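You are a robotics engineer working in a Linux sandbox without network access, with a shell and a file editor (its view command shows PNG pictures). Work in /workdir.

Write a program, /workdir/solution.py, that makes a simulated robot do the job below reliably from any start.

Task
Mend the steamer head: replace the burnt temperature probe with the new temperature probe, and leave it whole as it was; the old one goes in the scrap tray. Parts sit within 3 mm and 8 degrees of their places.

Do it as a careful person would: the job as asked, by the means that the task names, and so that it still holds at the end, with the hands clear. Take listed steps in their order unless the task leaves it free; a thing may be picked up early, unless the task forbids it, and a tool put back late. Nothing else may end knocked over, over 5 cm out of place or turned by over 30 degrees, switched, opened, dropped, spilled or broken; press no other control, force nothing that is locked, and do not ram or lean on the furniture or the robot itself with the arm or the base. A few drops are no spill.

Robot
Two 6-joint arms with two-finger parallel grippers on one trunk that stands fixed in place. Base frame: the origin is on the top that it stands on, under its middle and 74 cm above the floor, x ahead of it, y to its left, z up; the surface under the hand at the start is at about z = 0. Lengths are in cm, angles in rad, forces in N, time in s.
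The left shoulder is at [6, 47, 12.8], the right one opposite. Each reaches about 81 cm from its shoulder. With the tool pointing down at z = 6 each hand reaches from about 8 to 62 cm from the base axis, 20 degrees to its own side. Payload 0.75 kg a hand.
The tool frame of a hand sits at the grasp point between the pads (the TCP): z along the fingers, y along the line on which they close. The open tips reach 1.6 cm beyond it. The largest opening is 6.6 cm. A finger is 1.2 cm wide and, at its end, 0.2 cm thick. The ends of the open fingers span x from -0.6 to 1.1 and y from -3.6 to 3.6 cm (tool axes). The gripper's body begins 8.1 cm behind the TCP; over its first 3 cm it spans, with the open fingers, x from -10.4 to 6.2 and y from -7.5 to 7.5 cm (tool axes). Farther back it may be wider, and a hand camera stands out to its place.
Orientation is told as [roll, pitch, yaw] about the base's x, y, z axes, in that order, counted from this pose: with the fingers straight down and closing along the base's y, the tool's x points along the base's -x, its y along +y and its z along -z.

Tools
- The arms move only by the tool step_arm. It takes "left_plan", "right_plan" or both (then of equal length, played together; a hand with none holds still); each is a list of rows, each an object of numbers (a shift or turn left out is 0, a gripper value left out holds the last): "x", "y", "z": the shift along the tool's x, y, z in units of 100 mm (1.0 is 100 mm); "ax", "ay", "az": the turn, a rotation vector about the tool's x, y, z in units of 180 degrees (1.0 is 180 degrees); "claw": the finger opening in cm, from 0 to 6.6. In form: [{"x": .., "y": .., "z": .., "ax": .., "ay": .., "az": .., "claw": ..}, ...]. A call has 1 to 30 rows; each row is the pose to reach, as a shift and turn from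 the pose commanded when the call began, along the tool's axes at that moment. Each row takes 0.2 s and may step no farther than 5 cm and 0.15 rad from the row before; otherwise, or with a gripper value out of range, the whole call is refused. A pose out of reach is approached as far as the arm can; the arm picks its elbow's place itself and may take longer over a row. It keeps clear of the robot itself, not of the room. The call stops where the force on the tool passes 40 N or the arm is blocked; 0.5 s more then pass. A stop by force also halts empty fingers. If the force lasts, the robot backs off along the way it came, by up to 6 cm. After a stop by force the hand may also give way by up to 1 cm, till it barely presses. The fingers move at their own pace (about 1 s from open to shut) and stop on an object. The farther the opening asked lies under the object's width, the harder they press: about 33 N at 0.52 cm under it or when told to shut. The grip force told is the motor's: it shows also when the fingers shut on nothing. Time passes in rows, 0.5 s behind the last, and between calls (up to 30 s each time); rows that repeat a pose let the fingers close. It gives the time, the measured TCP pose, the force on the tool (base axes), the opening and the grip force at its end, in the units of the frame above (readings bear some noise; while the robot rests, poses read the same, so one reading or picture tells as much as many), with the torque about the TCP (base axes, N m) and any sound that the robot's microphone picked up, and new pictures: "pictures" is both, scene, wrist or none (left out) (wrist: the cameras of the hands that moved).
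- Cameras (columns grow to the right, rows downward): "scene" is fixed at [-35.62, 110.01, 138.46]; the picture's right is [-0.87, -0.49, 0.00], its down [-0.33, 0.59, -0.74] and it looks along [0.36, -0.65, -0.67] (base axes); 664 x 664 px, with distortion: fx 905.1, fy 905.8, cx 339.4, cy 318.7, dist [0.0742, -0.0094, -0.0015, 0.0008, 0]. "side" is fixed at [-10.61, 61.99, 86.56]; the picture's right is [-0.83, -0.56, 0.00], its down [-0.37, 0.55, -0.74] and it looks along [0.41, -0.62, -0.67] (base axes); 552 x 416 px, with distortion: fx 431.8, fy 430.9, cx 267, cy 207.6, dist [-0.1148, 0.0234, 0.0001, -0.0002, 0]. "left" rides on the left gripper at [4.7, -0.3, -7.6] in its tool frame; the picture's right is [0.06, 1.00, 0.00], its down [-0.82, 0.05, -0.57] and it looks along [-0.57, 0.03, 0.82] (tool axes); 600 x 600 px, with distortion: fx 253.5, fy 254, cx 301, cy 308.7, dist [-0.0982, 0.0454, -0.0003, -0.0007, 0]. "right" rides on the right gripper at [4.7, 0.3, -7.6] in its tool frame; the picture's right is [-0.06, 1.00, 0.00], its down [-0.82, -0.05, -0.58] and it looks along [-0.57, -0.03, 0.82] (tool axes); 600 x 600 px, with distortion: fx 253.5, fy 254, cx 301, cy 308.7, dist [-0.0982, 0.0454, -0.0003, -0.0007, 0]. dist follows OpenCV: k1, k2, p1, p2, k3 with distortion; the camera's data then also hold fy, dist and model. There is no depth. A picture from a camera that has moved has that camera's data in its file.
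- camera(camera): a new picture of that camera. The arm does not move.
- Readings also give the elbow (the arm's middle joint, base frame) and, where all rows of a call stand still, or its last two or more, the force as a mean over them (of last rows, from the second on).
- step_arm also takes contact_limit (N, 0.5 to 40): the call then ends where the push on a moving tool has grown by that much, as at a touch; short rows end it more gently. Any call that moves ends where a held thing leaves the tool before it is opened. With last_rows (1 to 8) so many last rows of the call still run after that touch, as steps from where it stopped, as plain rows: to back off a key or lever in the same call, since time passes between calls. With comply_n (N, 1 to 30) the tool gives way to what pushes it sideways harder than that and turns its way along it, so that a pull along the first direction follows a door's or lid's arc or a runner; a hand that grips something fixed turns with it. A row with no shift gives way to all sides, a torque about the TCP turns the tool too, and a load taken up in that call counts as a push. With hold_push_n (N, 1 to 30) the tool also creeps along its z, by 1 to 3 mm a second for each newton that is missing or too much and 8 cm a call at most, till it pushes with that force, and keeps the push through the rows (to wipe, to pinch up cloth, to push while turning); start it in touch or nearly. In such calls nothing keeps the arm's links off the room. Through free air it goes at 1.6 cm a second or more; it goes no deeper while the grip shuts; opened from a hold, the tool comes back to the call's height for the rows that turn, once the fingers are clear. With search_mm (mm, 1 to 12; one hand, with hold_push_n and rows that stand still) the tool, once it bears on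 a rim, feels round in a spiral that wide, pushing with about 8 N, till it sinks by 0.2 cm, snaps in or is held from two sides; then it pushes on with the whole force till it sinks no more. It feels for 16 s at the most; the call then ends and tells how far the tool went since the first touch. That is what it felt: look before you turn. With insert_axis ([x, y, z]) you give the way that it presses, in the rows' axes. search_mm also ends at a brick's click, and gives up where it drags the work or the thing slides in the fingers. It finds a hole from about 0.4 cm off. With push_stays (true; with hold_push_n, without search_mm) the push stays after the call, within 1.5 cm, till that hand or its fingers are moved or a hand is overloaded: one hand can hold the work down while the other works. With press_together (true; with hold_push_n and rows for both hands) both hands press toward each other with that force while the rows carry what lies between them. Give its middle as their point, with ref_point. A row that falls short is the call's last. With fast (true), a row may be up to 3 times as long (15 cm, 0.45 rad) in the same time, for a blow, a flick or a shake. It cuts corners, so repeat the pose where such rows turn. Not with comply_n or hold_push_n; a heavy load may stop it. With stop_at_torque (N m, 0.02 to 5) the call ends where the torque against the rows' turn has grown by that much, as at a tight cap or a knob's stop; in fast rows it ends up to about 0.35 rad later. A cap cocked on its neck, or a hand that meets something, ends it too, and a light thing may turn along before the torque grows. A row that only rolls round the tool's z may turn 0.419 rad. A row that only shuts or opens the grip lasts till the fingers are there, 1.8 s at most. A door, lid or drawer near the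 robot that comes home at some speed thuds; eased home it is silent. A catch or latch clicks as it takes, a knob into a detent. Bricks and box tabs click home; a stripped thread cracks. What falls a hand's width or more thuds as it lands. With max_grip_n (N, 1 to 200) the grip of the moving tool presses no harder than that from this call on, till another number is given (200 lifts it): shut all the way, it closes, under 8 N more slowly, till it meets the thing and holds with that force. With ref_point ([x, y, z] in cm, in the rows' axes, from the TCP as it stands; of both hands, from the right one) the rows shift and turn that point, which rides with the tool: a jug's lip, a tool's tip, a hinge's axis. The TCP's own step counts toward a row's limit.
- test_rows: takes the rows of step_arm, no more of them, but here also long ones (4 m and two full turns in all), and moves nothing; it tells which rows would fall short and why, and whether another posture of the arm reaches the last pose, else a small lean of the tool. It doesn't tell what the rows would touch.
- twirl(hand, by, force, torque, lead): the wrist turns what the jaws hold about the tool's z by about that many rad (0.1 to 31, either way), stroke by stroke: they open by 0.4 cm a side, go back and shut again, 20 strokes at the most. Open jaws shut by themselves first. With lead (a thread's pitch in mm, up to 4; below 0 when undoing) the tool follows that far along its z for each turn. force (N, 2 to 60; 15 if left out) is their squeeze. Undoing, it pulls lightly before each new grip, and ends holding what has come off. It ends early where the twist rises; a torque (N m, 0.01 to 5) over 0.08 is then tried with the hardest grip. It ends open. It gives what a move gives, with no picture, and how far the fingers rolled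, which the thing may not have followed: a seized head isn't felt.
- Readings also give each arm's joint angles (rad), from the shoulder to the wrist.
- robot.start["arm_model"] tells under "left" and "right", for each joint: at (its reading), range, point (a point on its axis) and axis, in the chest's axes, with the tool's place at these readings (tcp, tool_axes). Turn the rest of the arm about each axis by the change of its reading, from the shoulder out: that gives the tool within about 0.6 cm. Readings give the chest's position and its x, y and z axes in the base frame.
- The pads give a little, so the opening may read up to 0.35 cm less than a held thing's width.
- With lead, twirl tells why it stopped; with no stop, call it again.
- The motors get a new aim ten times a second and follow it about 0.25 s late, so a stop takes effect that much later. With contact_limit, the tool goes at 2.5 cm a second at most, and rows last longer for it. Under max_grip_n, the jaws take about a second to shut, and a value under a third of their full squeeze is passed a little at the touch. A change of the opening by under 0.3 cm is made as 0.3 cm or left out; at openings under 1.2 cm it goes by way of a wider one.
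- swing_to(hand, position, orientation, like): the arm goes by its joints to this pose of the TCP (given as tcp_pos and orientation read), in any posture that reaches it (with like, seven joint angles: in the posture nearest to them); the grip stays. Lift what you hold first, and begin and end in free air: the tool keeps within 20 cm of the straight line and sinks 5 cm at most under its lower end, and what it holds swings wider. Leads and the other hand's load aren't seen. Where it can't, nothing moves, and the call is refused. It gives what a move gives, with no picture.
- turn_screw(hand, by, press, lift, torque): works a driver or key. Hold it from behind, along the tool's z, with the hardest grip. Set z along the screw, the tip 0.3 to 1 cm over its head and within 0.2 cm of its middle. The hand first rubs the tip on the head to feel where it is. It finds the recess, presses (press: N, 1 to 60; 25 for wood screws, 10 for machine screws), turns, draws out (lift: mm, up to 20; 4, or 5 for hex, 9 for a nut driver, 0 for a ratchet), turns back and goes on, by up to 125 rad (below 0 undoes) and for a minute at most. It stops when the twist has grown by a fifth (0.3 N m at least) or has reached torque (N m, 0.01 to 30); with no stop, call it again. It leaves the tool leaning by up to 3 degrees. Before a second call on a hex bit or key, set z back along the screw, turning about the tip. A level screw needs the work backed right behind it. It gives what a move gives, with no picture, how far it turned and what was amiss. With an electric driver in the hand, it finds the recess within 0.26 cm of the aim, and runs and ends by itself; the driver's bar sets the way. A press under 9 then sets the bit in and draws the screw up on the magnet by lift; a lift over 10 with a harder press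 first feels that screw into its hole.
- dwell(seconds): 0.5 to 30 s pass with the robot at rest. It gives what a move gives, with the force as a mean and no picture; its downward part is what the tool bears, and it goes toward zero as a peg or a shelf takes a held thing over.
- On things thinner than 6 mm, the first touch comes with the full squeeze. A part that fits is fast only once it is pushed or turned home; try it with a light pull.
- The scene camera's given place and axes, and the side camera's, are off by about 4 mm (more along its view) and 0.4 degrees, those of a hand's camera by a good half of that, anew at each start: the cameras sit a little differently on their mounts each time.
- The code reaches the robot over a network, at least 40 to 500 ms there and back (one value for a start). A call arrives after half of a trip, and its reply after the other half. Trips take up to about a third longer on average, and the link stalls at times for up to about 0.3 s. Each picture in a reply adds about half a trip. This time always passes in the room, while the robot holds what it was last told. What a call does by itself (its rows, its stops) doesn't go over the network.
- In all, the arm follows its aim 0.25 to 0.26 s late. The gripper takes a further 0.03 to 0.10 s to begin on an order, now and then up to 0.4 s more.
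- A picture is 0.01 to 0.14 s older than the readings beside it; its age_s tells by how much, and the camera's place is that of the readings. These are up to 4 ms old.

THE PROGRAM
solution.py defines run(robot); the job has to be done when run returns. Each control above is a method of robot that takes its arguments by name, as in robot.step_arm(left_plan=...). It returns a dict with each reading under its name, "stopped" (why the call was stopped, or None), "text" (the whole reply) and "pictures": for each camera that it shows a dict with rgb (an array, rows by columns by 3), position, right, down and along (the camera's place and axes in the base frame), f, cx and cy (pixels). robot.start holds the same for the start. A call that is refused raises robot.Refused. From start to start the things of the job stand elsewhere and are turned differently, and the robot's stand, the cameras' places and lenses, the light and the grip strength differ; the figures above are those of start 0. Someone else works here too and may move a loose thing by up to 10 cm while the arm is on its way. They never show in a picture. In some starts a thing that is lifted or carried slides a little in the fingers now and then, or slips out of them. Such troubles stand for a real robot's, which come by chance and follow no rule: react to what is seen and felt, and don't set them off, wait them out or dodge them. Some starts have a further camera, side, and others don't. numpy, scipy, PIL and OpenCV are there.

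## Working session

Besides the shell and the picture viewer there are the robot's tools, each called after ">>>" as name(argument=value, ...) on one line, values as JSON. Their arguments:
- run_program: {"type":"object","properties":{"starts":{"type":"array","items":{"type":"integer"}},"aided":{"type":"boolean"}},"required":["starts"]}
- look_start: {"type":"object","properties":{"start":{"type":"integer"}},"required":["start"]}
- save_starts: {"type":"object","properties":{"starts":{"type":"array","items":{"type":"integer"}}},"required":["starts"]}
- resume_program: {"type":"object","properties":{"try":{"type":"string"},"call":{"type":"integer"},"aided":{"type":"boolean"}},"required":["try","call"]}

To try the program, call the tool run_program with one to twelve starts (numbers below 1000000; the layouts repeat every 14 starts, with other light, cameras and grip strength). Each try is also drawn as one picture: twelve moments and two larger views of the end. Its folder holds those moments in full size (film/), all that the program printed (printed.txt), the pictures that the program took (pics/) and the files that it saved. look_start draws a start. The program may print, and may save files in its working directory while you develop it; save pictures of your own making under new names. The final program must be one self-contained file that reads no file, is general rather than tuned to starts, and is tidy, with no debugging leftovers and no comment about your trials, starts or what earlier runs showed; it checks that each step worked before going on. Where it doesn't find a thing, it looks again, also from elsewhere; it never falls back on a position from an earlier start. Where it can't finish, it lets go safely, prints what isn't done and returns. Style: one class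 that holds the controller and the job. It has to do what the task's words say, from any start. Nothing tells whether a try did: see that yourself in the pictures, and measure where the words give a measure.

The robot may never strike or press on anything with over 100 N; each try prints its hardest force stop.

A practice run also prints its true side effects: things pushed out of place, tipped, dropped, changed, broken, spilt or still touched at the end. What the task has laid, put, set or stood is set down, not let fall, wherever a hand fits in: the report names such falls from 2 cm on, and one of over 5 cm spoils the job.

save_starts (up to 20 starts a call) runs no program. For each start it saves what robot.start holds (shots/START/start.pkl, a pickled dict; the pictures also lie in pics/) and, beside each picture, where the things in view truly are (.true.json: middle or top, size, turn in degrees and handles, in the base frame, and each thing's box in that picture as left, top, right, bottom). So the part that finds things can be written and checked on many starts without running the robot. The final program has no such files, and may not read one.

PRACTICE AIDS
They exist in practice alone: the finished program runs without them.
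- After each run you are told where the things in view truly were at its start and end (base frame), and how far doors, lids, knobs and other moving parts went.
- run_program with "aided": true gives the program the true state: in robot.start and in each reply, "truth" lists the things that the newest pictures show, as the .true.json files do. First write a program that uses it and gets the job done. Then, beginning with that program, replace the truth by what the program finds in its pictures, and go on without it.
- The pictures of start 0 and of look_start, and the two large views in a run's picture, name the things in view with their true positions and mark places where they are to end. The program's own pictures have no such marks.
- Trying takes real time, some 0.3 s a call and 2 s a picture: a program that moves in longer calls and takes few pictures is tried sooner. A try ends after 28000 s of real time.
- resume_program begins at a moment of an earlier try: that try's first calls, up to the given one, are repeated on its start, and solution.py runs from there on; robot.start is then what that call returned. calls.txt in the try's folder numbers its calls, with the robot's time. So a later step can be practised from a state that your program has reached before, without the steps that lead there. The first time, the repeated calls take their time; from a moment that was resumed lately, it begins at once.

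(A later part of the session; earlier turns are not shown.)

```bash
cd /workdir && cat src/e_job.py src/f_steps.py
```

```text
    # ---- finding things

    def sweep(self):
        """Go through the poses from which the table is searched."""
        for y, z, lean in ((-10, 13, -.45), (2, 13, -.45), (-38, 19, 0), (-24, 19, -.2),
                           (-18, 13, -.45), (-46, 19, 0), (-4, 19, 0), (11, 13, -.6)):
            for x in (35, 22 if y > -30 else 28):
                pose = hand_pose((x, y, z), lean=lean)
                if self.reaches(pose):
                    self.travel(pose, 13, None if self.held else 6.6)
                    yield

    def head_in(self, view):
        """The pose at which the closed head shows in a view, or None."""
        fits = [fit([view], closed_head_edges, guess, (.4, .035), 12, view.camera, 10)
                for guess in cover_guesses(view, [0])]
        found = best(fits, .6, 120)
        return found and fit([view], closed_head_edges, found.pose, (.4, .035), 3, view.camera).pose

    def survey(self):
        """Find the head, and with it the errors of the joint readings."""
        self.travel(hand_pose((30, -25, 20), 0))
        self.calibrate_camera()
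        for _ in chain([None], self.sweep()):
            head = self.head_in(self.snapshot())
            if head is not None:
                break
        else:
            raise Mishap('the steamer head was not found')
        head, sightings = frame((*head[:2, 3], 0), heading(head) * Z), []
        for tips, yaw in (((-2, -6, 18), 0), ((-2, 8, 18), 0), ((-9, 3, 19), np.pi / 2)):
            self.travel(head @ hand_pose(tips, yaw))
            view = self.snapshot()
            seen = self.head_in(view)
            if seen is not None:
                sightings.append((view, seen, self.joints))
        if not sightings or sightings[-1][0] is not view:
            raise Mishap('the steamer head does not show clearly')

        def strain(change):
            """Small where one small set of joint errors explains all the sightings."""
            pose = head @ frame((*change[:2], 0), change[2] * Z)
            biases = np.array([self.joints_for(pose @ inv(seen) @ view.tcp, joints) - joints
                               for view, seen, joints in sightings]) * [4, 3, 2, 1, 1, 1]
            return np.r_[biases.mean(0), 10 * (biases - biases.mean(0)).ravel()]

        change = least_squares(strain, np.zeros(3)).x
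        self.head = self.cover.pose = head @ frame((*change[:2], 0), change[2] * Z)
        self.cap.pose, self.old.pose = raised(self.head, CAP_SEAT_Z), raised(self.head, PROBE_SEAT_Z)
        for view, seen, _ in sightings:
            self.correct(view, seen)
            self.album.append(view)
        return True

    def doubt(self, part, pose):
        """How far a rough pose of the part may be off, along and about its own axes."""
        if part is self.tray:
            return 1.2, 1.2, .1, .01, .01, .25
        if part is self.cover:
            return .6, .6, .8, .15, .15, .12
        if part is self.cap:
            return .5, .5, .3, .15, .15, .2
        if tilt(pose) < .1:
            return .4, .4, .15, .02, .02, .001
        return .4, .4, .4, .15, .15, .001

    def spot(self, part, views, guesses, share):
        """The best fit of a part near one of the guesses, or None."""
        fits = [fit(views, part.edges, guess, self.doubt(part, guess), 9, tries=8) for guess in guesses]
        if part is self.new:
            fits = [found for found in fits if any(looks_new(view, found.pose) for view in views)]
        return best(fits, share, 80 if part is self.cover else 20)

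    def inspect(self, part, hint):
        """Two views of a place, from different sides."""
        middle = carry(hint, part.middle)
        bearing, views = self.bearing(middle), []
        height = max(middle[2] + 5.5, 9) + 5 * (part is self.tray)
        for yaw in (bearing - .7, min(bearing + .7, np.pi / 2)):
            for lean, back in ((-.25, 0), (0, 0), (0, -4), (0, -8), (-.45, 2), (-.6, 6), (-.7, 12)):
                tips = np.r_[middle[:2], height] - back * frame(turn=bearing * Z)[:3, 0]
                tips[0] = min(tips[0], 39)
                if self.reaches(hand_pose(tips, yaw, lean)):
                    self.travel(hand_pose(tips, yaw, lean), claw=None if self.held else 6.6)
                    views.append(self.look())
                    break
        return views

    def confirm(self, part, views, hint):
        """The pose of the part near the hint if every view bears it out, else None."""
        rough = views and self.spot(part, views, [hint], part.share / 2)
        if rough:
            fits = [self.refit(part, view, rough.pose) for view in views]
            shares = [found.share / part.share for found in fits]
            if np.mean(shares) > 1 and min(shares) > .75:
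                return fits[-1].pose

    def refit(self, part, view, pose):
        return fit([view], part.edges, pose, (part.slack, part.slack / 15), 6, tries=4)

    def hints(self, part):
        """Poses at which the part may be: where it last was, where it shows plainly, and
        last where it seems to show."""
        faint = []
        if part.pose is not None:
            yield part.pose
        for view in chain(self.album[::-1], (self.look() for _ in self.sweep())):
            found = part.guesses and self.spot(part, [view], part.guesses(view), part.share * .8)
            if found and found.share > part.share + .08 and found.hits > 35:
                yield found.pose
            elif found:
                faint.append(found)
        for found in sorted(faint, key=lambda found: -found.hits * found.share)[:5]:
            yield found.pose

    def locate(self, part):
        """Find a part and see it from two sides; gives its pose."""
        for hint in self.hints(part):
            if all(norm(gap(hint, old)) > 1 for old in part.tried):
                part.tried += (hint,)
                pose = self.confirm(part, self.inspect(part, hint), hint)
                if pose is not None:
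                    part.pose, part.tried = pose, ()
                    return pose
        part.tried = ()
        raise Mishap(f'the {part.name} was not found')

    # ---- handling

    def ground(self, points):
        """The height of what lies under the points: the table, the head or its cover."""
        return np.maximum(head_height(carry(inv(self.head), points)),
                          cover_height(carry(inv(self.cover.pose), points)))

    def fits(self, part, tcp, opening):
        """Whether the hand has room at a pose beside the other parts, and the arm reaches it."""
        points = carry(tcp, hand_points(opening))
        if part is not self.cover and (points[:, 2] < self.ground(points) - .2).any():
            return False
        for other in (self.cap, self.old, self.new):
            if other is not part and other.pose is not None:
                if within(other.profile + (.2, 0), carry(inv(other.pose), points)).any():
                    return False
        return self.reaches(tcp)

    def plan(self, part, leans, spins, goals):
        """The easiest way to grip a part and to hold it so at one of the goals, or None.
        The hand's leans from the part's axis come in order of preference; spins are about it."""
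        options = []
        for (rank, lean), spin in product(enumerate(leans), spins):
            pose, turn = part.pose, frame(turn=spin * Z)
            grip = hand_pose(part.grip * Z, lean=lean) @ frame(.42 * abs(np.sin(lean)) * Z)
            if part.profile is PROBE:
                pose = axes_frame(pose[:3, 3], np.cross(pose[:3, 2], Z) + .1 * X * pose[2, 2],
                                  pose[:3, 2]) @ turn
            else:
                grip = turn @ grip
            if slant(pose @ grip) < 1 and -.55 < heading(pose @ grip) < 2.65:
                options += [SimpleNamespace(pose=pose, grip=grip, goal=goal, effort=.2 * rank
                                            + effort(pose @ grip) + effort(goal @ grip))
                            for goal in goals if slant(goal @ grip) < 1]
        sunk = max(.6 - carry(part.pose, part.middle)[2], 0)  # far out, the arm stands higher than it reckons
        for opening, option in product((2, 1), sorted(options, key=lambda option: option.effort)):
            tcp, option.opening = raised(option.pose @ option.grip, sunk), part.width + opening
            if (all(self.fits(part, tcp @ frame(-back * Z), option.opening) for back in (0, 2, 4.5))
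                    and self.reaches(raised(tcp, 6))
                    and self.fits(part, option.goal @ option.grip, part.width + 1)):
                return option

    def take(self, part, plan):
        """Grip a part as planned, looking at it once more on the way."""
        if not plan:
            raise Mishap(f'the hand cannot get at the {part.name}')
        part.pose, grip = plan.pose, plan.grip
        self.travel(part.pose @ grip @ frame(-4.5 * Z), claw=plan.opening)
        self.settle(part.pose @ grip @ frame(-2.6 * Z), tolerance=.2)
        found = self.refit(part, self.look(), part.pose)
        if found.share > part.share:
            part.pose = found.pose
        elif beyond(RIM_OUT, carry(inv(self.head) @ part.pose, [part.middle])) > 0:
            raise Mishap(f'the {part.name} is not where it was')
        self.settle(part.pose @ grip, 1, .12)
        self.fingers(0)
        if abs(self.opening - part.width) > .3:
            raise Mishap(f'the {part.name} was not gripped')
        hold = inv(self.tcp) @ part.pose
        hold = axes_frame(hold[:3, 3], hold[:3, 0], hold[:3, 2] * [1, 0, 1])
        hold[1, 3] = 0  # the pads centre and square what they close on
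        self.held, self.hold, part.seated = part, hold, False

    def check_hold(self):
        """Look how the part now sits in the fingers; gives how far it has shifted there."""
        part, view = self.held, self.look()
        pads, before = view.tcp @ frame(TIPS - Z), view.tcp @ self.hold
        guesses = [raised(pads @ frame(turn=turn * Y) @ inv(pads) @ before, -slide)
                   for turn in (0, -.2, .2, -.4, .4) for slide in (0, .6)]
        play = .1 if part.profile is PROBE else .2
        fits = [fit([view], part.edges, guess, (play, .06, .25, .02, .3 * play, .03), 7, pads, 3)
                for guess in guesses]
        for found in fits:
            found.hits /= 1 + 2 * norm(gap(found.pose, before)[3:])  # small turns are likelier
        found = best(fits, part.share)
        if not found:
            raise Mishap(f'the {part.name} does not sit well in the fingers')
        pose = frame(NEAR_ERROR * gap(view.camera, pads)[:3]) @ found.pose
        self.hold = inv(view.tcp) @ pose
        return norm(gap(pose, before)[:3])

    def holding_at(self, pose):
        """The TCP pose that brings the held part to pose."""
        return pose @ inv(self.hold)

    def lift(self):
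        """Draw the held part straight up, off its seat if it has one, to its carrying height."""
        start = self.tcp
        for rise in np.arange(.7, 2.6, .3):
            self.move(raised(start, rise), free=False)
            if self.tcp[2, 3] > start[2, 3] + .45:
                break
        else:
            raise Mishap(f'the {self.held.name} does not come off')
        self.move(raised(start, max(self.held.aloft - (start @ self.hold)[2, 3], .7)), 1.5)

    def bring(self, goal):
        """Right the lifted part, and carry it to over goal."""
        aloft, pose = self.held.aloft, self.tcp @ self.hold
        if norm(gap(goal, pose)[3:]) > 1.2:
            self.move(hand_pose((*carry(self.tcp, TIPS)[:2], aloft + 2.8)), 2)
        elif pose[:3, 2] @ goal[:3, 2] < .99:
            self.move(self.holding_at(axes_frame(pose[:3, 3], pose[:3, 0], goal[:3, 2])), 2)
        self.move(self.holding_at(raised(goal, aloft - goal[2, 3])), 2)

    def fetch(self, part, plan):
        self.take(part, plan)
        if part is self.cover:
            self.head_edges = None
        self.lift()
        self.bring(plan.goal)

    def release(self):
        part, self.held = self.held, None
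        self.relax()
        part.pose = self.tcp @ self.hold
        self.fingers(part.width + 1.4)
        self.move(self.tcp @ frame(-3.5 * Z), 1)

    def set_down(self, pose):
        self.settle(self.holding_at(raised(pose, 1.3)), 1.5, .25)
        self.lower(self.holding_at(pose), 1)
        self.release()

    def offer(self, pose, depth):
        """Line the held part up over its seat and feel it that deep in; true if it got there."""
        self.settle(self.holding_at(raised(pose, depth + 1)), 1.5, .25)
        if self.check_hold() > .6:
            return False
        if not self.fits(self.held, self.holding_at(pose), self.held.width + .5):
            raise Mishap(f'the {self.held.name} needs a new grip')
        self.settle(self.holding_at(raised(pose, depth + .35)), 1, .1, self.hold[:3, 3])
        if depth > 1 and self.lower(self.holding_at(raised(pose, depth - .8)), 0) > .3:
            return False
        if self.held is self.cap and self.check_hold() > .4:
            return False
        if self.lower(self.holding_at(pose), .6) < .4 or self.held is self.new:
            return True
        self.check_hold()
        return (self.tcp @ self.hold)[2, 3] - pose[2, 3] < .7

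    def seat(self, pose, depth, snaps):
        """Put the held part into its seat, press it till it snaps if it does so, and let go."""
        part = self.held
        for shift in (0, 0, .15, -.15, 0):
            self.heard, aim = '', pose @ frame(shift * Y)
            if self.offer(aim, depth) and (not snaps or self.press(self.holding_at(aim), 34)):
                part.seated = True
                self.release()
                part.pose = pose
                return
            self.lift()
        raise Mishap(f'the {part.name} does not go home')

    def back_off(self):
        """Set down what is held, at its resting place if the way there is free, and raise the hand."""
        part = self.held
        if part and self.opening < part.width - .4:
            self.held, part.pose, self.album = None, self.tcp @ self.hold, []
        elif part and part.rest is not None:
            rest, part.rest = part.rest, None
            self.lift()
            self.bring(rest)
            self.set_down(rest)
        elif part:
            self.lower(self.tcp, 9)
            self.release()
        self.relax()
        self.fingers(min(max(self.opening, 2.6), 6.6))
        self.move(raised(self.tcp, max(13 - carry(self.tcp, TIPS)[2], 1)), 1.5, free=False)

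    def at_home(self, part, height, shift):
        """Whether a part is within that shift of its seat, and square to it."""
        pose = inv(raised(self.head, height)) @ part.pose
        angle = tilt(pose) if part.profile is PROBE else norm(gap(pose, np.eye(4))[3:])
        return norm(carry(pose, part.middle) - part.middle) < shift and angle < .13

    # ---- the steps: each looks, and gives True if it sees its work done; else it acts

    def remove_cover(self):
        cover = self.cover
        if cover.pose is not self.head:
            pose = inv(self.head) @ self.locate(cover)
            if tilt(pose) < .1 and beyond(RIM_OUT, carry(pose, COVER_TOP[:, 0])).min() > 0:
                self.head_edges = open_head_edges
                return True
        cover.rest = self.head @ frame((-16.6, 2, -COVER_FOOT_Z))
        self.fetch(cover, self.plan(cover, [0, .25, -.25, .5], [0, np.pi], [cover.rest]))
        self.set_down(cover.rest)

    def remove_cap(self):
        cap = self.cap
        axis = carry(inv(self.head) @ self.locate(cap), np.outer(range(5), Z))
        if norm(axis[:, :2], axis=1).min() > 1.8:
            return True
        cap.rest = self.head @ frame((0, 4.4, FLOOR_Z))
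        self.fetch(cap, self.plan(cap, CAP_LEANS, CAP_SPINS, [cap.rest]))
        self.set_down(cap.rest)
        cap.pose = cap.rest @ frame((0, -.5, .55), .38 * X)  # its wires push it over

    def scrap_old_probe(self):
        old, tray = self.old, self.tray
        self.locate(tray)
        x, y, z = carry(inv(tray.pose) @ self.locate(old), old.middle)
        if abs(x) < 4.7 and abs(y) < 3.5 and z < 3.3:
            return True
        goals = [frame(tray.pose[:3, 3] + TRAY_FLOOR_Z * Z) @ pose
                 for pose in [np.eye(4), *lying(Y), *lying(-Y)]]
        plan = self.plan(old, [0, *FISHING_LEANS, .3, -.3, .6, -.6], PROBE_SPINS, goals)
        self.fetch(old, plan)
        place = tray.pose[:3, 3]
        if self.refit(tray, self.look(), tray.pose).share < tray.share:
            plan.goal = frame(self.locate(tray)[:3, 3] - place) @ plan.goal
            self.bring(plan.goal)
        self.set_down(plan.goal)

    def fit_new_probe(self):
        new, home = self.new, raised(self.head, PROBE_SEAT_Z)
        self.locate(new)
        if self.at_home(new, PROBE_SEAT_Z, .4):
            return True
        plan = (self.plan(new, [-.3, -.45, -.15, 0, -.6, -.75], PROBE_SPINS, [home])
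                or self.plan(new, [.67], PROBE_SPINS, [home @ frame(turn=-2.2 * Z)]))
        if plan:
            new.rest = plan.pose
            self.fetch(new, plan)
            self.seat(plan.goal, BORE_Z - PROBE_SEAT_Z, False)
        else:
            # It has fallen: lay it on the parked cover, where the hand can come at it aslant.
            bench = frame(carry(self.locate(self.cover), (0, 6.3, TOP_Z)))
            plan = self.plan(new, FISHING_LEANS, PROBE_SPINS, [bench @ pose for pose in lying(-X)])
            new.rest = None
            self.fetch(new, plan)
            self.set_down(plan.goal)

    def refit_cap(self):
        cap, home = self.cap, raised(self.head, CAP_SEAT_Z)
        self.locate(cap)
        if cap.seated and self.at_home(cap, CAP_SEAT_Z, .35):
            return True
        cap.rest = self.head @ frame((0, 4.4, FLOOR_Z))
        self.fetch(cap, self.plan(cap, CAP_LEANS, CAP_SPINS, [home]))
        self.seat(home, 3.55, True)

    def refit_cover(self):
        cover = self.cover
        self.locate(cover)
        if cover.seated and self.at_home(cover, 0, .6):
            return True
        cover.rest = self.head @ frame((-16.6, 2, -COVER_FOOT_Z))
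        self.fetch(cover, self.plan(cover, [0, .25, -.25, .5], [0, np.pi], [self.head]))
        self.seat(self.head, .5, True)

    def run(self):
        steps = [(self.survey, 'find the steamer head'),
                 (self.remove_cover, 'take off the cover'),
                 (self.remove_cap, 'pull off the contact cap'),
                 (self.scrap_old_probe, 'put the burnt probe in the scrap tray'),
                 (self.fit_new_probe, 'put in the new probe'),
                 (self.refit_cap, 'press on the contact cap'),
                 (self.refit_cover, 'press on the cover')]
        while steps and self.carry_out(*steps[0]):
            steps.pop(0)
        self.get_clear()
        print('Not done: ' + '; '.join(text for _, text in steps) if steps else 'The head is mended.')

    def carry_out(self, step, text):
        for _ in range(10):
            try:
                if step():
                    return True
            except Mishap as mishap:
                print(f'On the way to {text}: {mishap}.')
                self.get_clear()
        return False

    def get_clear(self):
        for _ in range(3):
            with suppress(Mishap):
                return self.back_off()


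def run(robot):
    ProbeSwap(robot).run()
```

```bash
cd /workdir && ls dev && cat dev/tail.py dev/y2.py dev/x8.py dev/k8.py dev/r1.py dev/r3.py dev/off.py
```

```text
ba.pkl
ba.py
ba2.pkl
ba2.py
base.py
c1.py
fing.pkl
fing.py
g1.py
g2.py
g3.py
g4.py
g5.py
g6.py
g7.py
h1.py
h1r.py
h2.py
h3.py
k1.py
k2.py
k3.py
k4.py
k5.py
k6.py
k7.py
k8.py
off.py
r1.py
r2.py
r3.py
stiff.py
sub.py
t1.py
t2.py
t3.py
t4.py
t5.py
t6.py
tail.py
v1.py
vis.py
w1.py
x1.py
x2.py
x3.py
x4.py
x5.py
x6.py
x7.py
x8.py
y1.py
y2.py
zoom.py


# ======== dev only
import pickle, time
np.set_printoptions(precision=2, suppress=True, linewidth=220)
def plog(*a):
    with open('log.txt', 'a') as f: print(*a, file=f)
def n(): return '%3d' % (Dev.ncall - 1)
class Dev(ProbeSwap):
    views = []; truth = {}; ncall = 0; forces = []; verbose = False; drops = {}; count = {}
    def take_reading(s, reply):
        super().take_reading(reply); Dev.ncall += 1; s.forces.append([round(f) for f in reply['right_wrist_force']])
        for t in reply.get('truth') or []: s.truth[t['name']] = dict(t, at=Dev.ncall - 1)
        if reply.get('heard') or reply.get('stopped'): plog(n(), '!! t', reply['time'], reply.get('heard'), str(reply.get('stopped'))[:90], 'at', carry(s.kinematics(s.joints)[0], TIPS))
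    def move(s, goal, *a, **k):
        r = super().move(goal, *a, **k)
        if s.verbose:
            e = gap(s.tcp @ frame(TIPS), goal @ frame(TIPS))
            plog(n(), 'mv', carry(goal, TIPS), 'err', e[:3], np.degrees(e[3:]).round(1), 'F', s.reply['right_wrist_force'], 'op', s.opening)
        return r
    def snapshot(s):
        v = super().snapshot(); v.n = Dev.ncall - 1; v.truth = s.reply.get('truth'); v.head = s.head; v.held = s.held and s.held.name; v.hold = s.hold; s.views.append(v); return v
    def correct(s, view, *a):
        t = s.tcp; super().correct(view, *a); e = gap(s.tcp @ frame(TIPS), t @ frame(TIPS))
        if norm(e[:3]) > .2: plog(n(), 'fix jump', e[:3], np.degrees(e[3:]).round(1), 'bias', np.degrees(s.bias).round(1))
    def cmp(s, part, T):
        if T is None: return 'None'
        c = {'head cover': (0, .3, 6.7), 'contact cap': (0, .2, 2), 'scrap tray': (0, 0, 1.1)}.get(part.name, (0, 0, 2.35)); T = frame((31.6, -21, 0)) @ inv(s.head) @ T
        out = '%s tilt %.0f yaw %.0f' % (carry(T, c), np.degrees(tilt(T)), np.degrees(heading(T)) - 90)
        for k, t in s.truth.items():
            if k.replace('temperature ', '') == part.name: out += ' | true@%d %s %s %s' % (t['at'], t['centre'], t['tilt'], t['yaw'])
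        return out
    def confirm(s, part, views, hint):
        r = super().confirm(part, views, hint)
        sh = [round(fit([v], part.edges, hint if r is None else r, (.12, .01), 5, tries=4).share, 2) for v in views]
        plog(n(), 'confirm', part.name, 'ok' if r is not None else 'NO', list(map(float, sh)), s.cmp(part, hint if r is None else r)); return r
    def check_hold(s):
        h = s.hold; r = super().check_hold(); e = gap(s.hold, h)
        plog(n(), 'hold %.2f' % r, 'change', e[:3], np.degrees(e[3:]).round(1), s.cmp(s.held, s.tcp @ s.hold)); return r
    def lower(s, *a, **k):
        r = super().lower(*a, **k); plog(n(), 'lowered to %.2f' % r); return r
    def press(s, *a, **k):
        s.forces = []; r = super().press(*a, **k); plog(n(), 'pressed', r, gap(s.tcp, a[0])[:3], s.forces[-3:-1]); return r
    def take(s, part, plan):
        super().take(part, plan); plog(n(), 'taken', part.name, s.opening, 'slant %.2f yaw %.2f' % (np.pi - tilt(s.tcp), heading(s.tcp)), s.cmp(part, part.pose))
    def carry_out(s, step, text):
        plog(n(), '====', text, 't', s.reply['time']); s.step = step.__name__
        def wrapped():
            try: return step()
            except Mishap as m: plog(n(), 'MISHAP', m); raise
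        return super().carry_out(wrapped, text)
    def save(s):
        out = [{k: x for k, x in vars(v).items() if k not in ('image', 'free', 'shape')} for v in s.views]
        pickle.dump(dict(views=out, head=s.head, mount=s.mount), open('views.pkl', 'wb'))
def run(robot):
    s = Dev(robot)
    try: s.run()
    except Exception:
        import traceback; plog(traceback.format_exc()); print('CRASH')
    finally: plog(n(), 'end t', s.reply['time'], 'head', s.head[:3, 3], '%.1f' % np.degrees(heading(s.head)), 'cpu %.0f' % time.process_time()); s.save()
def run(robot):
    s = Dev(robot); rng = np.random.default_rng(int(abs(robot.start['right_joint angles'][1] * 1e3 + robot.start['pictures']['right']['f'] * 1e3)))
    def drop(part, plan, lo, hi):
        s.take(part, plan); s.lift(); a = s.tcp; b = s.holding_at(raised(plan.goal, part.aloft - plan.goal[2, 3])); g = gap(b, a); u = rng.uniform(lo, hi)
        if part is s.cap: s.move(s.holding_at(axes_frame((a @ s.hold)[:3, 3], X, Z))); a = s.tcp; g = gap(b, a)
        s.move(nudged(a, u * g)); s.held = None; part.pose = s.tcp @ s.hold; plog(n(), 'DROP', part.name, s.cmp(part, part.pose)[:30])
        s.move(nudged(a, u * g + 4 * g / norm(g[:3]) * (part is not s.cap)), 1, claw=part.width + .9); s.album = []; s.back_off()
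        p = part.pose[:3, 3] * [1, 1, 0]
        for yaw in (-.7, 0, .7):
            yaw += s.bearing(p)
            for lean in (0, -.25, -.45):
                pose = hand_pose(p + 12 * Z + (1 + 8 * lean) * frame(turn=yaw * Z)[:3, 0], yaw, lean)
                if s.reaches(pose):
                    s.travel(pose, claw=6.6); v = s.look(); v.tag = part.name; v.around = p; break
        plog(n(), 'LANDED', part.name, s.cmp(part, part.pose).split('|')[-1]); part.pose = None
    try:
        s.carry_out(s.survey, 'survey'); s.carry_out(s.remove_cover, 'cover'); s.carry_out(s.remove_cap, 'cap'); s.locate(s.tray); s.locate(s.old)
        drop(s.old, s.plan(s.old, [0], PROBE_SPINS, [frame(s.tray.pose[:3, 3])]), 0, .8)
        s.locate(s.new)
        drop(s.new, s.plan(s.new, [-.3, -.45, -.6, -.75], PROBE_SPINS, [raised(s.head, PROBE_SEAT_Z)]), .1, 1)
        s.locate(s.cap)
        drop(s.cap, s.plan(s.cap, CAP_LEANS, CAP_SPINS, [raised(s.head, CAP_SEAT_Z)]), 0, .5)
    except Exception:
        import traceback; plog(traceback.format_exc()[-300:]); print('CRASH')
    finally: plog(n(), 'end'); s.save()
from off import *
def cases():
    if os.path.exists('/tmp/drops.pkl'): return pickle.load(open('/tmp/drops.pkl','rb'))
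    out=[]
    for d in sorted(glob.glob('/workdir/runs/01[68]*')):
        V=new(os.path.basename(d))
        for name in ('burnt probe','new probe','contact cap'):
            A=[v for v in V if getattr(v,'tag',None)==name]
            T=[t for v in A for t in v.truth or [] if t['name'].replace('temperature ','')==name]
            if A and T:
                for v in A: v.truth=None
                out.append(SimpleNamespace(run=d[-2:],name=name,views=A,t=T[-1],head=A[0].head,true=carry(A[0].head@inv(HEAD),T[-1]['centre']),around=getattr(A[0],'around',carry(A[0].head,(0,2,0)))))
    pickle.dump(out,open('/tmp/drops.pkl','wb')); return out
C=cases()
if __name__=='__main__':
    ims=[]
    for name in ('burnt probe','new probe','contact cap'):
        for c in C:
            if c.name==name and int(c.run)>30:
                v=c.views[-1]; uv=project(v,c.true); im=draw(v,lambda e:VENTS[:1],frame((0,0,-99)),k=1,half=62,centre=np.round(uv).clip(0,600)); cv2.putText(im,c.run,(2,14),0,.45,(255,255,0)); ims.append(im)
    show(ims,8)
from k8 import *
import k1, time
from multiprocessing import Pool
s=k1.s
AXES = np.array([(np.sin(t)*np.cos(a), np.sin(t)*np.sin(a), np.cos(t)) for t in (0,.3,.6,.9,1.2,np.pi/2,1.72) for a in 2*np.pi*spread(1+23*np.sin(t))])
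s.old.tint,s.cap.tint,s.new.tint=(.33,.32),(.12,.16),(.15,.3)
def likeness(view, part, feet, axis):
    length = part.profile[-1,1]
    heights = length*np.array([.05,.2,.35,.5,.65,.85]); radii = np.interp(heights, *part.profile[1:-1].T[::-1])[:,None]
    spines = feet[:,None]+heights[:,None]*axis
    ray = unit(spines[:,3:4]-view.camera[:3,3]); side = unit(np.cross(axis,ray)); ahead = np.cross(ray,side); facing=np.cross(axis,side)
    steep = abs(ray@axis)[...,None]
    outward = np.concatenate([side.repeat(6,1), -side.repeat(6,1), -ahead, ahead],1)
    border = np.concatenate([spines+radii*side, spines-radii*side, feet[:,None]-ahead*steep*radii[0], feet[:,None]+.95*length*axis+ahead*steep*radii[-1]],1)
    inside, outside = (sample(view.light, project(view, border+k*outward)) for k in (-.25,.25))
    body = sample(view.light, project(view, spines[:,3:]+.7*radii[3:]*facing))
    if part.name=='new probe':
        contrast = np.minimum(norm(outside-inside,axis=2)/1.7,.3).mean(1)
        ring = sample(view.ring, project(view, feet[:,None]+RING_Z*axis+.59*facing))[:,0]
        contrast += np.minimum(ring,.25)-.2; body=body[:,:2]
    else:
        contrast = np.clip((outside-inside).mean(2),-.2,.4).mean(1)-.3*inside.mean(2).std(1)
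    off = np.maximum(abs(-np.diff(body,axis=2)-part.tint)-.1,0).sum(2).mean(1)
    return np.nan_to_num(contrast-off,nan=-1)
def prep(v):
    v.light=np.log(np.where(v.free[...,None]>0, v.image, np.nan)+10).astype(np.float32)
    v.ring=cv2.dilate(cv2.morphologyEx(redness(v.image), cv2.MORPH_TOPHAT, np.ones((11,11))), np.ones((5,5)))
def fallen_guesses(view, part, ground, count=6):
    heights = part.profile[-1,1]*np.array([.03,.2,.35,.5,.65,.85])
    radii = np.interp(heights, *part.profile[1:-1].T[::-1])
    steps = np.arange(-20, 20, .2)
    grid = np.stack(np.broadcast_arrays(steps, steps[:,None], 0),-1) + on_level(view,(300,200),2)[0]*[1,1,0]
    relief = ground(grid.reshape(-1,3)).reshape(grid.shape[:2]).astype(np.float32)
    places = grid[25:-25:2,25:-25:2].reshape(-1,3)
    places = places[sample(view.free, project(view,places+2*Z)[None])[0]>250]
    if part.name=='contact cap': places=places[norm(places-carry(s.head,3*Y),axis=1)<7]
    if not len(places): return []
    found=[]
    for axis in AXES:
        spines = places[:,None] + (heights-part.middle[2])[:,None]*axis
        under = sample(relief, (spines-grid[0,0])[...,:2]/.2)
        feet = places-part.middle[2]*axis+(under + radii*norm(axis[:2]) - spines[...,2]).max(1)[:,None]*Z
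        score=likeness(view,part,feet,axis)
        found += [(score[i], feet[i], axis) for i in np.argsort(-score)[:10]]
    found.sort(key=lambda x:-x[0]); out=[]
    for sc,foot,axis in found:
        if len(out)<count and all(norm(foot+2*axis-carry(p,2*Z))>.8 or axis@p[:3,2]<.85 for p in out):
            out.append(axes_frame(foot, np.cross(Z+.3*Y,axis), axis))
    return out
def job(i):
    c=C[i]; s.head=c.head; s.cover.pose=c.head@frame((-16.6,2,-COVER_FOOT_Z)); part={'burnt probe':s.old,'new probe':s.new,'contact cap':s.cap}[c.name]
    out='%s %-5s %3d'%(c.run,c.name[:5],c.t['tilt']); t=time.time()
    for v in c.views:
        prep(v); G=fallen_guesses(v,part,s.ground); mid=(0,.2,2) if part is s.cap else (0,0,2.35); eye=v.camera[:3,3]
        if not G: out+=' | none'; continue
        F=[fit([v],part.edges,g,(.4,.4,.4,.15,.15,.3 if part is s.cap else .001),9,tries=4) for g in G]
        for f in F: f.like=likeness(v,part,f.pose[None,:3,3],f.pose[:3,2])[0]; f.err=norm(carry(f.pose,mid)-c.true)
        T=[f for f in F if f.err<1.6]; W=[f for f in F if f.err>2.2]; key=lambda f:f.share+f.like
        fm=lambda L:'%.2f %5.2f'%(max(L,key=key).share,max(L,key=key).like) if L else '    -     '
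        out+=' | '+fm(T)+(' %3.0f'%np.degrees(tilt(max(T,key=key).pose)) if T else '    ')+' x '+fm(W)
    return out+' %.0fs'%(time.time()-t)
if __name__=='__main__':
    with Pool(2) as P:
        for l in sorted(P.map(job,[i for i,c in enumerate(C) if c.name in sys.argv[1]]),key=lambda l:l[3:8]): print(l)
from r1 import *
ims=[]
for run,name in (('39','burnt probe'),('40','burnt probe'),('41','burnt probe'),('45','burnt probe'),('39','contact cap'),('44','contact cap')):
    c=[c for c in C if c.run==run and c.name==name][0]; part=s.old if name[0]=='b' else s.cap; t=np.radians(c.t['tilt']); mid=part.middle[2]
    G=[axes_frame(c.true-mid*a, np.cross(Z+.3*Y,a), a) for a in [np.array([np.sin(t)*np.cos(b),np.sin(t)*np.sin(b),np.cos(t)]) for b in np.arange(0,6.28,.3 if t else 9)]]
    for v in c.views:
        f=best(fit([v],part.edges,g,(.4,.4,.4,.1,.1,.3 if part is s.cap else .001),12,tries=6) for g in G); prep(v)
        print(run,name,'%.2f %3.0f'%(f.share,f.hits),carry(f.pose,part.middle)-c.true,f.pose[:3,2],'like %.2f'%likeness(v,part,f.pose[None,:3,3],f.pose[:3,2])[0]); ims.append(draw(v,part.edges,f.pose,k=1.6,half=52))
show(ims,6)
import sys, pickle, glob, json, os
exec(''.join(open(f).read() for f in sorted(glob.glob('/workdir/src/[abc]_*.py'))))
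from vis import show
np.set_printoptions(precision=2, suppress=True, linewidth=200)
def rpy(p, o): return frame(p, o[2]*Z) @ frame(turn=o[1]*Y) @ frame(turn=o[0]*X) @ frame(turn=np.pi*Y)
def old(run):
    log = pickle.load(open(f'/workdir/runs/{run}/log.pkl', 'rb')); fs = sorted(glob.glob(f'/workdir/runs/{run}/pics/*right.png'))
    L = [(t, r) for t, r, _ in log if 'right' in r.get('pictures', {})]; out = []
    for f, (t, r) in zip(fs[-len(L):], L):
        v = make_view(r['pictures']['right'], r['right_opening']); v.tag = t; v.path = f; v.truth = r.get('truth'); v.tool = rpy(r['right_tcp_pos'], r['right_orientation']); out.append(v)
    return out
def draw(v, shape, pose, k=3, half=65, g=.6, centre=None, mask=False):
    e = shape((inv(pose) @ v.camera)[:3, 3]); uv = project(v, e[:, 0], pose); seen = sample(v.free, uv[None])[0] > 250
    c = np.round(np.median(uv, 0)) if centre is None else np.array(centre); im = v.image.clip(0, 255).copy()
    if mask: im[v.free == 0, 2] = 120
    im = cv2.getRectSubPix(im.astype(np.uint8), (2*half, 2*half), (c[0]-.5, c[1]-.5)); im = cv2.resize(im, None, fx=k, fy=k, interpolation=cv2.INTER_CUBIC); im = (255*(im/255.)**g).astype(np.uint8)
    for u, s in zip(uv, seen):
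        if abs(u).max() < 3000: cv2.circle(im, tuple(int(a) for a in ((u - c + half + .5)*k - .5)*16), 16, (0, 255, 0) if s else (255, 0, 255), -1, cv2.LINE_AA, 4)
    return im
HEAD = frame((31.6, -21, 0))
def fix(v, shape, reach=16, tries=25):
    r = fit([v], shape, HEAD, (.6,.035), reach, v.camera, tries); r = fit([v], shape, r.pose, (.6,.035), 3, v.camera); v.camera = HEAD @ inv(r.pose) @ v.camera; return r
def new(run):
    d = (glob.glob(f'/workdir/runs/{run}') or glob.glob(f'/workdir/runs/{run}*'))[0]; D = pickle.load(open(d + '/views.pkl', 'rb')); fs = sorted(glob.glob(d + '/pics/*right.png'))[-len(D['views']):]; out = []
    for f, x in zip(fs, D['views']):
        c = json.load(open(f.replace('.png', '.json'))); c['rgb'] = cv2.imread(f)[..., ::-1]; v = make_view(c, x['opening']); v.head = D['head']; vars(v).update(x); v.path = f; out.append(v)
    return out
```

```bash
cd /workdir && ls runs | tr '\n' ' ' | cut -c1-1500; echo; grep -l "left the\|slipped" runs/*/log.txt runs/*/printed.txt 2>/dev/null; for f in $(grep -l "left the" runs/*/log.txt); do echo == $f; grep -B3 -A1 "left the" $f | cut -c1-190; done
```

```text
002_start1 003_start1 004_start1 005_start1 006_start2 006_start3 006_start4 006_start5 007_start3 008_start2 009_start2 010_start2 011_start0 011_start1 011_start3 011_start4 012_start0 012_start4 013_start0 013_start2 013_start3 013_start5 013_start6 013_start7 014_start10 014_start11 014_start12 014_start13 014_start14 014_start15 014_start16 014_start17 014_start8 014_start9 015_start0 015_start10 015_start13 015_start18 015_start19 015_start20 016_start21 016_start22 016_start23 016_start24 016_start25 016_start26 017_start18 017_start27 017_start28 017_start29 017_start30 017_start31 017_start32 017_start33 017_start34 017_start35 017_start36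 017_start37 018_start38 018_start39 018_start40 018_start41 018_start42 018_start43 018_start44 018_start45 

runs/011_start0/log.txt
runs/013_start0/log.txt
runs/014_start10/log.txt
runs/017_start27/log.txt
runs/017_start32/log.txt
runs/013_start0/printed.txt
runs/014_start10/printed.txt
runs/017_start27/printed.txt
runs/017_start32/printed.txt
== runs/011_start0/log.txt
   <hold>
        true@27 head cover [15.2, -19.4, 9.6] tilt 1 yaw -90.0 [7.3, 12.0]
        est     [ 15.02 -20.65   9.63] tilt 0.4 yaw -90.4
   !! call 28 heard None stopped stopped in row 6 (right hand): the held thing left the tool; the commanded pose is now the measured one
 30 lowered to 1.26
== runs/013_start0/log.txt
 17 fix jump [-0.14  0.14  0.09] [ 0.1 -0.   0.1] bias [ 0.   0.9 -0.7 -1.1 -1.  -4.5]
 22 taken head cover 1.51 slant 0.00 yaw 1.56 [ 31.6 -20.7   6.7] tilt 0 yaw -90 | true@22 [31.6, -20.7, 6.7] 0 -90.0
 23 !! t 38.7 pop None at [ 31.45 -21.42   8.44]
 26 !! t 45.3 None stopped in row 5 (right hand): the held thing left the tool; the commanded pose is now the at [ 15.38 -21.8    5.28]
 26 MISHAP a part slipped out of the fingers
== runs/014_start10/log.txt
178 ==== press on the cover t 366.8
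184 confirm head cover ok [0.86, 0.94] [ 15.14 -20.32   2.24] tilt 0 yaw -90 | true@184 [15.2, -20.1, 2.2] 0 -90.0
192 taken head cover 1.52 slant 0.01 yaw 1.56 [ 15.09 -20.25   2.19] tilt 0 yaw -90 | true@192 [15.3, -20.1, 2.2] 0 -90.0
194 !! t 398.0 None stopped in row 7 (right hand): the held thing left the tool; the commanded pose is now the at [ 15.46 -20.5   10.83]
194 MISHAP a part slipped out of the fingers
== runs/017_start27/log.txt
 41 confirm contact cap ok [0.77, 0.75] [ 31.6  -20.82   4.59] tilt 0 yaw -90 | true@41 [31.6, -20.8, 4.6] 0 -90.0
 46 taken contact cap 2.01 slant 0.00 yaw 1.57 [ 31.61 -20.8    4.57] tilt 0 yaw -90 | true@46 [31.6, -20.8, 4.6] 0 -90.0
 47 !! t 82.6 pop None at [ 31.56 -20.87   5.44]
 49 !! t 85.8 None stopped in row 5 (right hand): the held thing left the tool; the commanded pose is now the at [ 31.46 -20.91   9.2 ]
 49 MISHAP a part slipped out of the fingers
== runs/017_start32/log.txt
 17 fix jump [-0.09 -0.    0.2 ] [ 0.1  0.  -0.1] bias [-0.1  0.6 -0.1 -2.2 -1.7  1.3]
 21 taken head cover 1.52 slant 0.00 yaw 1.54 [ 31.6 -20.7   6.7] tilt 0 yaw -90 | true@21 [31.6, -20.7, 6.7] 0 -90.0
 22 !! t 38.2 pop None at [ 31.42 -21.47   8.42]
 26 !! t 46.0 None stopped in row 5 (right hand): the held thing left the tool; the commanded pose is now the at [ 15.13 -19.47   5.37]
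 26 MISHAP a part slipped out of the fingers
```

```bash
cd /workdir && cat dev/k1.py dev/k2.py dev/r2.py | head -120; cat sum.sh tr.sh
```

```text
import pickle, glob, numpy as np
exec(''.join(open(f).read() for f in sorted(glob.glob('/workdir/src/[a-z]_*.py'))))
np.set_printoptions(precision=2, suppress=True, linewidth=200)
class R: start = pickle.load(open('/workdir/shots/0/start.pkl','rb'))
s = ProbeSwap(R)
def jj(goal):
    b = s.bearing(goal[:3,3]); return s.joints_for(goal, np.array([b,.3,1.6,0,1,b-heading(goal)]))
def elbow(j): return s.shoulder + 31.3*np.array([np.sin(j[1]+.196)*np.cos(j[0]), np.sin(j[1]+.196)*np.sin(j[0]), np.cos(j[1]+.196)])
if __name__ == '__main__':
  for run in ('012_start0','012_start4','011_start1'):
    D = pickle.load(open(f'/workdir/runs/{run}/views.pkl','rb'))
    J = np.array([jj(v['tcp']) for v in D['views']]); o = np.argsort(J[:,1])[:4]
    for i in o: print(run, carry(D['views'][i]['tcp'], TIPS), J[i], elbow(J[i]))
  for tips, yaw, lean in (((19.7,-41.7,10.7), 1.05, -.25), ((19.7,-41.7,10.7), -.35, -.25),((21.9,-41.8,17.1), -.35, -.25), ((22,-42,3), 1.57, 0), ((22,-42,8), 1.57, 0), ((22,-42,13), 1.57, 0), ((22,-42,19), 1.57, 0), ((22,-46,19), 1.57, 0),((15,-21,3),1.57,0)):
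    j = jj(hand_pose(tips,yaw,lean)); print(tips,yaw,lean,j,elbow(j))
from k1 import *
import time
s.head = frame((31.6,-21,0)); s.cover.pose = s.head; s.cap.pose, s.old.pose = raised(s.head, CAP_SEAT_Z), raised(s.head, PROBE_SEAT_Z)
def show(name, f):
    t = time.time(); p = f()
    if not p: print(name, 'NONE', '%.1fs' % (time.time()-t)); return
    a, b = p.pose @ p.grip, p.goal @ p.grip
    print(name, 'take slant %.2f yaw %.2f tips' % (slant(a), heading(a)), carry(a, TIPS), '| goal slant %.2f yaw %.2f' % (slant(b), heading(b)), carry(b, TIPS), 'op', p.opening, '%.1fs' % (time.time()-t))
    return p
rest = s.head @ frame((-16.6, 2, -COVER_FOOT_Z))
show('cover', lambda: s.plan(s.cover, [0,.25,-.25,.5], [0,np.pi], [rest]))
s.cover.pose = rest; s.head_edges = open_head_edges
crest = s.head @ frame((0,4.4,FLOOR_Z))
show('cap', lambda: s.plan(s.cap, CAP_LEANS, CAP_SPINS, [crest]))
s.cap.pose = crest @ frame((0,-.5,.55), .38*X)
for tp in ((22,-42),(33,-47),(21,-47)):
  goals = [frame((*tp, TRAY_FLOOR_Z)) @ pose for pose in [np.eye(4), *lying(Y), *lying(-Y)]]
  s.old.pose = raised(s.head, PROBE_SEAT_Z)
  show('old', lambda: s.plan(s.old, [0,*FISHING_LEANS,.3,-.3,.6,-.6], PROBE_SPINS, goals))
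  for a in (0,1,2,3,4,5):
    s.old.pose = frame((30,-37,0)) @ lying(np.array([np.cos(a),np.sin(a),0]))[0]
    show(' old lying %d' % a, lambda: s.plan(s.old, [0,*FISHING_LEANS,.3,-.3,.6,-.6], PROBE_SPINS, goals))
s.old.pose = frame((25,-44,.4))
home = raised(s.head, PROBE_SEAT_Z)
def newplan(): return s.plan(s.new, [-.3,-.45,-.15,0,-.6,-.75], PROBE_SPINS, [home]) or s.plan(s.new, [.67], PROBE_SPINS, [home @ frame(turn=-2.2*Z)])
for xy in ((46,-1.9),(41.2,6.6),(18.4,5.9),(30,0),(46,10)):
    s.new.pose = frame((*xy,0)); show('new %s' % (xy,), newplan)
bench = frame(carry(rest,(0,6.3,TOP_Z)))
s.new.pose = bench @ lying(-X)[0]; show('new on bench', newplan)
for a in range(6):
    s.new.pose = frame((30,-3,0)) @ lying(np.array([np.cos(a),np.sin(a),0]))[0]
    show(' new lying %d direct' % a, newplan)
    show(' new lying %d fish' % a, lambda: s.plan(s.new, FISHING_LEANS, PROBE_SPINS, [bench @ p for p in lying(-X)]))
s.new.pose = home
show('cap back', lambda: s.plan(s.cap, CAP_LEANS, CAP_SPINS, [raised(s.head, CAP_SEAT_Z)]))
s.cap.pose = raised(s.head, CAP_SEAT_Z)
show('cover back', lambda: s.plan(s.cover, [0,.25,-.25,.5], [0,np.pi], [s.head]))
s.cover.pose = frame((7,-27,-COVER_FOOT_Z)); show('cover moved', lambda: s.plan(s.cover, [0,.25,-.25,.5], [0,np.pi], [s.head]))
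s.cover.pose = frame((5,-19,-COVER_FOOT_Z)); show('cover moved', lambda: s.plan(s.cover, [0,.25,-.25,.5], [0,np.pi], [s.head]))
s.cover.pose = rest; s.cap.pose = crest @ frame((0,-.5,.55), .38*X)
for xy in ((39.9,3.6,-.85),(44,8,-.8),(48,-3,-.5)):
  for a in range(6):
    s.new.pose = frame(xy) @ lying(np.array([np.cos(a),np.sin(a),0]))[0]
    show(' far %s lying %d fish' % (xy,a), lambda: s.plan(s.new, FISHING_LEANS, PROBE_SPINS, [bench @ p for p in lying(-X)]))
from off import *
import k1
s=k1.s
def cols(v,pose,hs,r):
    facing = r*unit(carry(inv(pose), v.camera[:3, 3]) * [1, 1, 0])
    c=np.log(sample(v.image, project(v, np.outer(hs,Z)+facing, pose)[None])[0]+10); return np.c_[c[:,0]-c[:,1],c[:,1]-c[:,2],c.mean(1)]
B=[];Cp=[];N=[]
for run in sorted(glob.glob('/workdir/runs/017*')+glob.glob('/workdir/runs/018*')):
    L=open(run+'/log.txt').read().splitlines(); V=new(os.path.basename(run))
    for key,out,z,hs,r,e in (('confirm burnt probe ok',B,PROBE_SEAT_Z,[2.2,2.6,3,3.65,4.05],.58,burnt_probe_edges),('confirm contact cap ok',Cp,CAP_SEAT_Z,[1.8,2.5,3.2],1.08,cap_edges)):
        ns=[int(l.split()[0]) for l in L if key in l][:1]
        for n in ns:
            for v in [v for v in V if v.n<=n][-2:]: out.append(cols(v,fit([v],e,raised(v.head,z),(.12,.008),6,tries=2).pose,hs,r))
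    ns=[int(l.split()[0]) for l in L if 'confirm new probe ok' in l][:1]
    for n in ns:
        for v in [v for v in V if v.n<=n][-2:]:
            f=s.spot(s.new,[v],new_probe_guesses(v),.5)
            if f: N.append(cols(v,f.pose,[2.2,2.6,3,3.65,4.05],.58))
for name,A in (('burnt',B),('cap',Cp),('new',N)):
    A=np.array(A); print(name,len(A))
    for k in range(A.shape[1]): print('  ',A[:,k].mean(0),A[:,k].min(0),A[:,k].max(0))
#!/bin/bash
# sum.sh 013 : one line per try + troubles
for d in /workdir/runs/$1*; do echo "== $(basename $d) $(tail -1 $d/printed.txt | cut -c1-80) $(tail -1 $d/log.txt | cut -c1-20)"; grep -E "MISHAP|NO |stopped|thud|Error|left the|knock|crack" $d/log.txt | sed "s/temperature //; s/the commanded.*measured//" | cut -c1-${2:-150} | head -${3:-8}; done
#!/bin/bash
/workdir/pr.sh $1 ${2:-150} | grep -v "fix jump"
```

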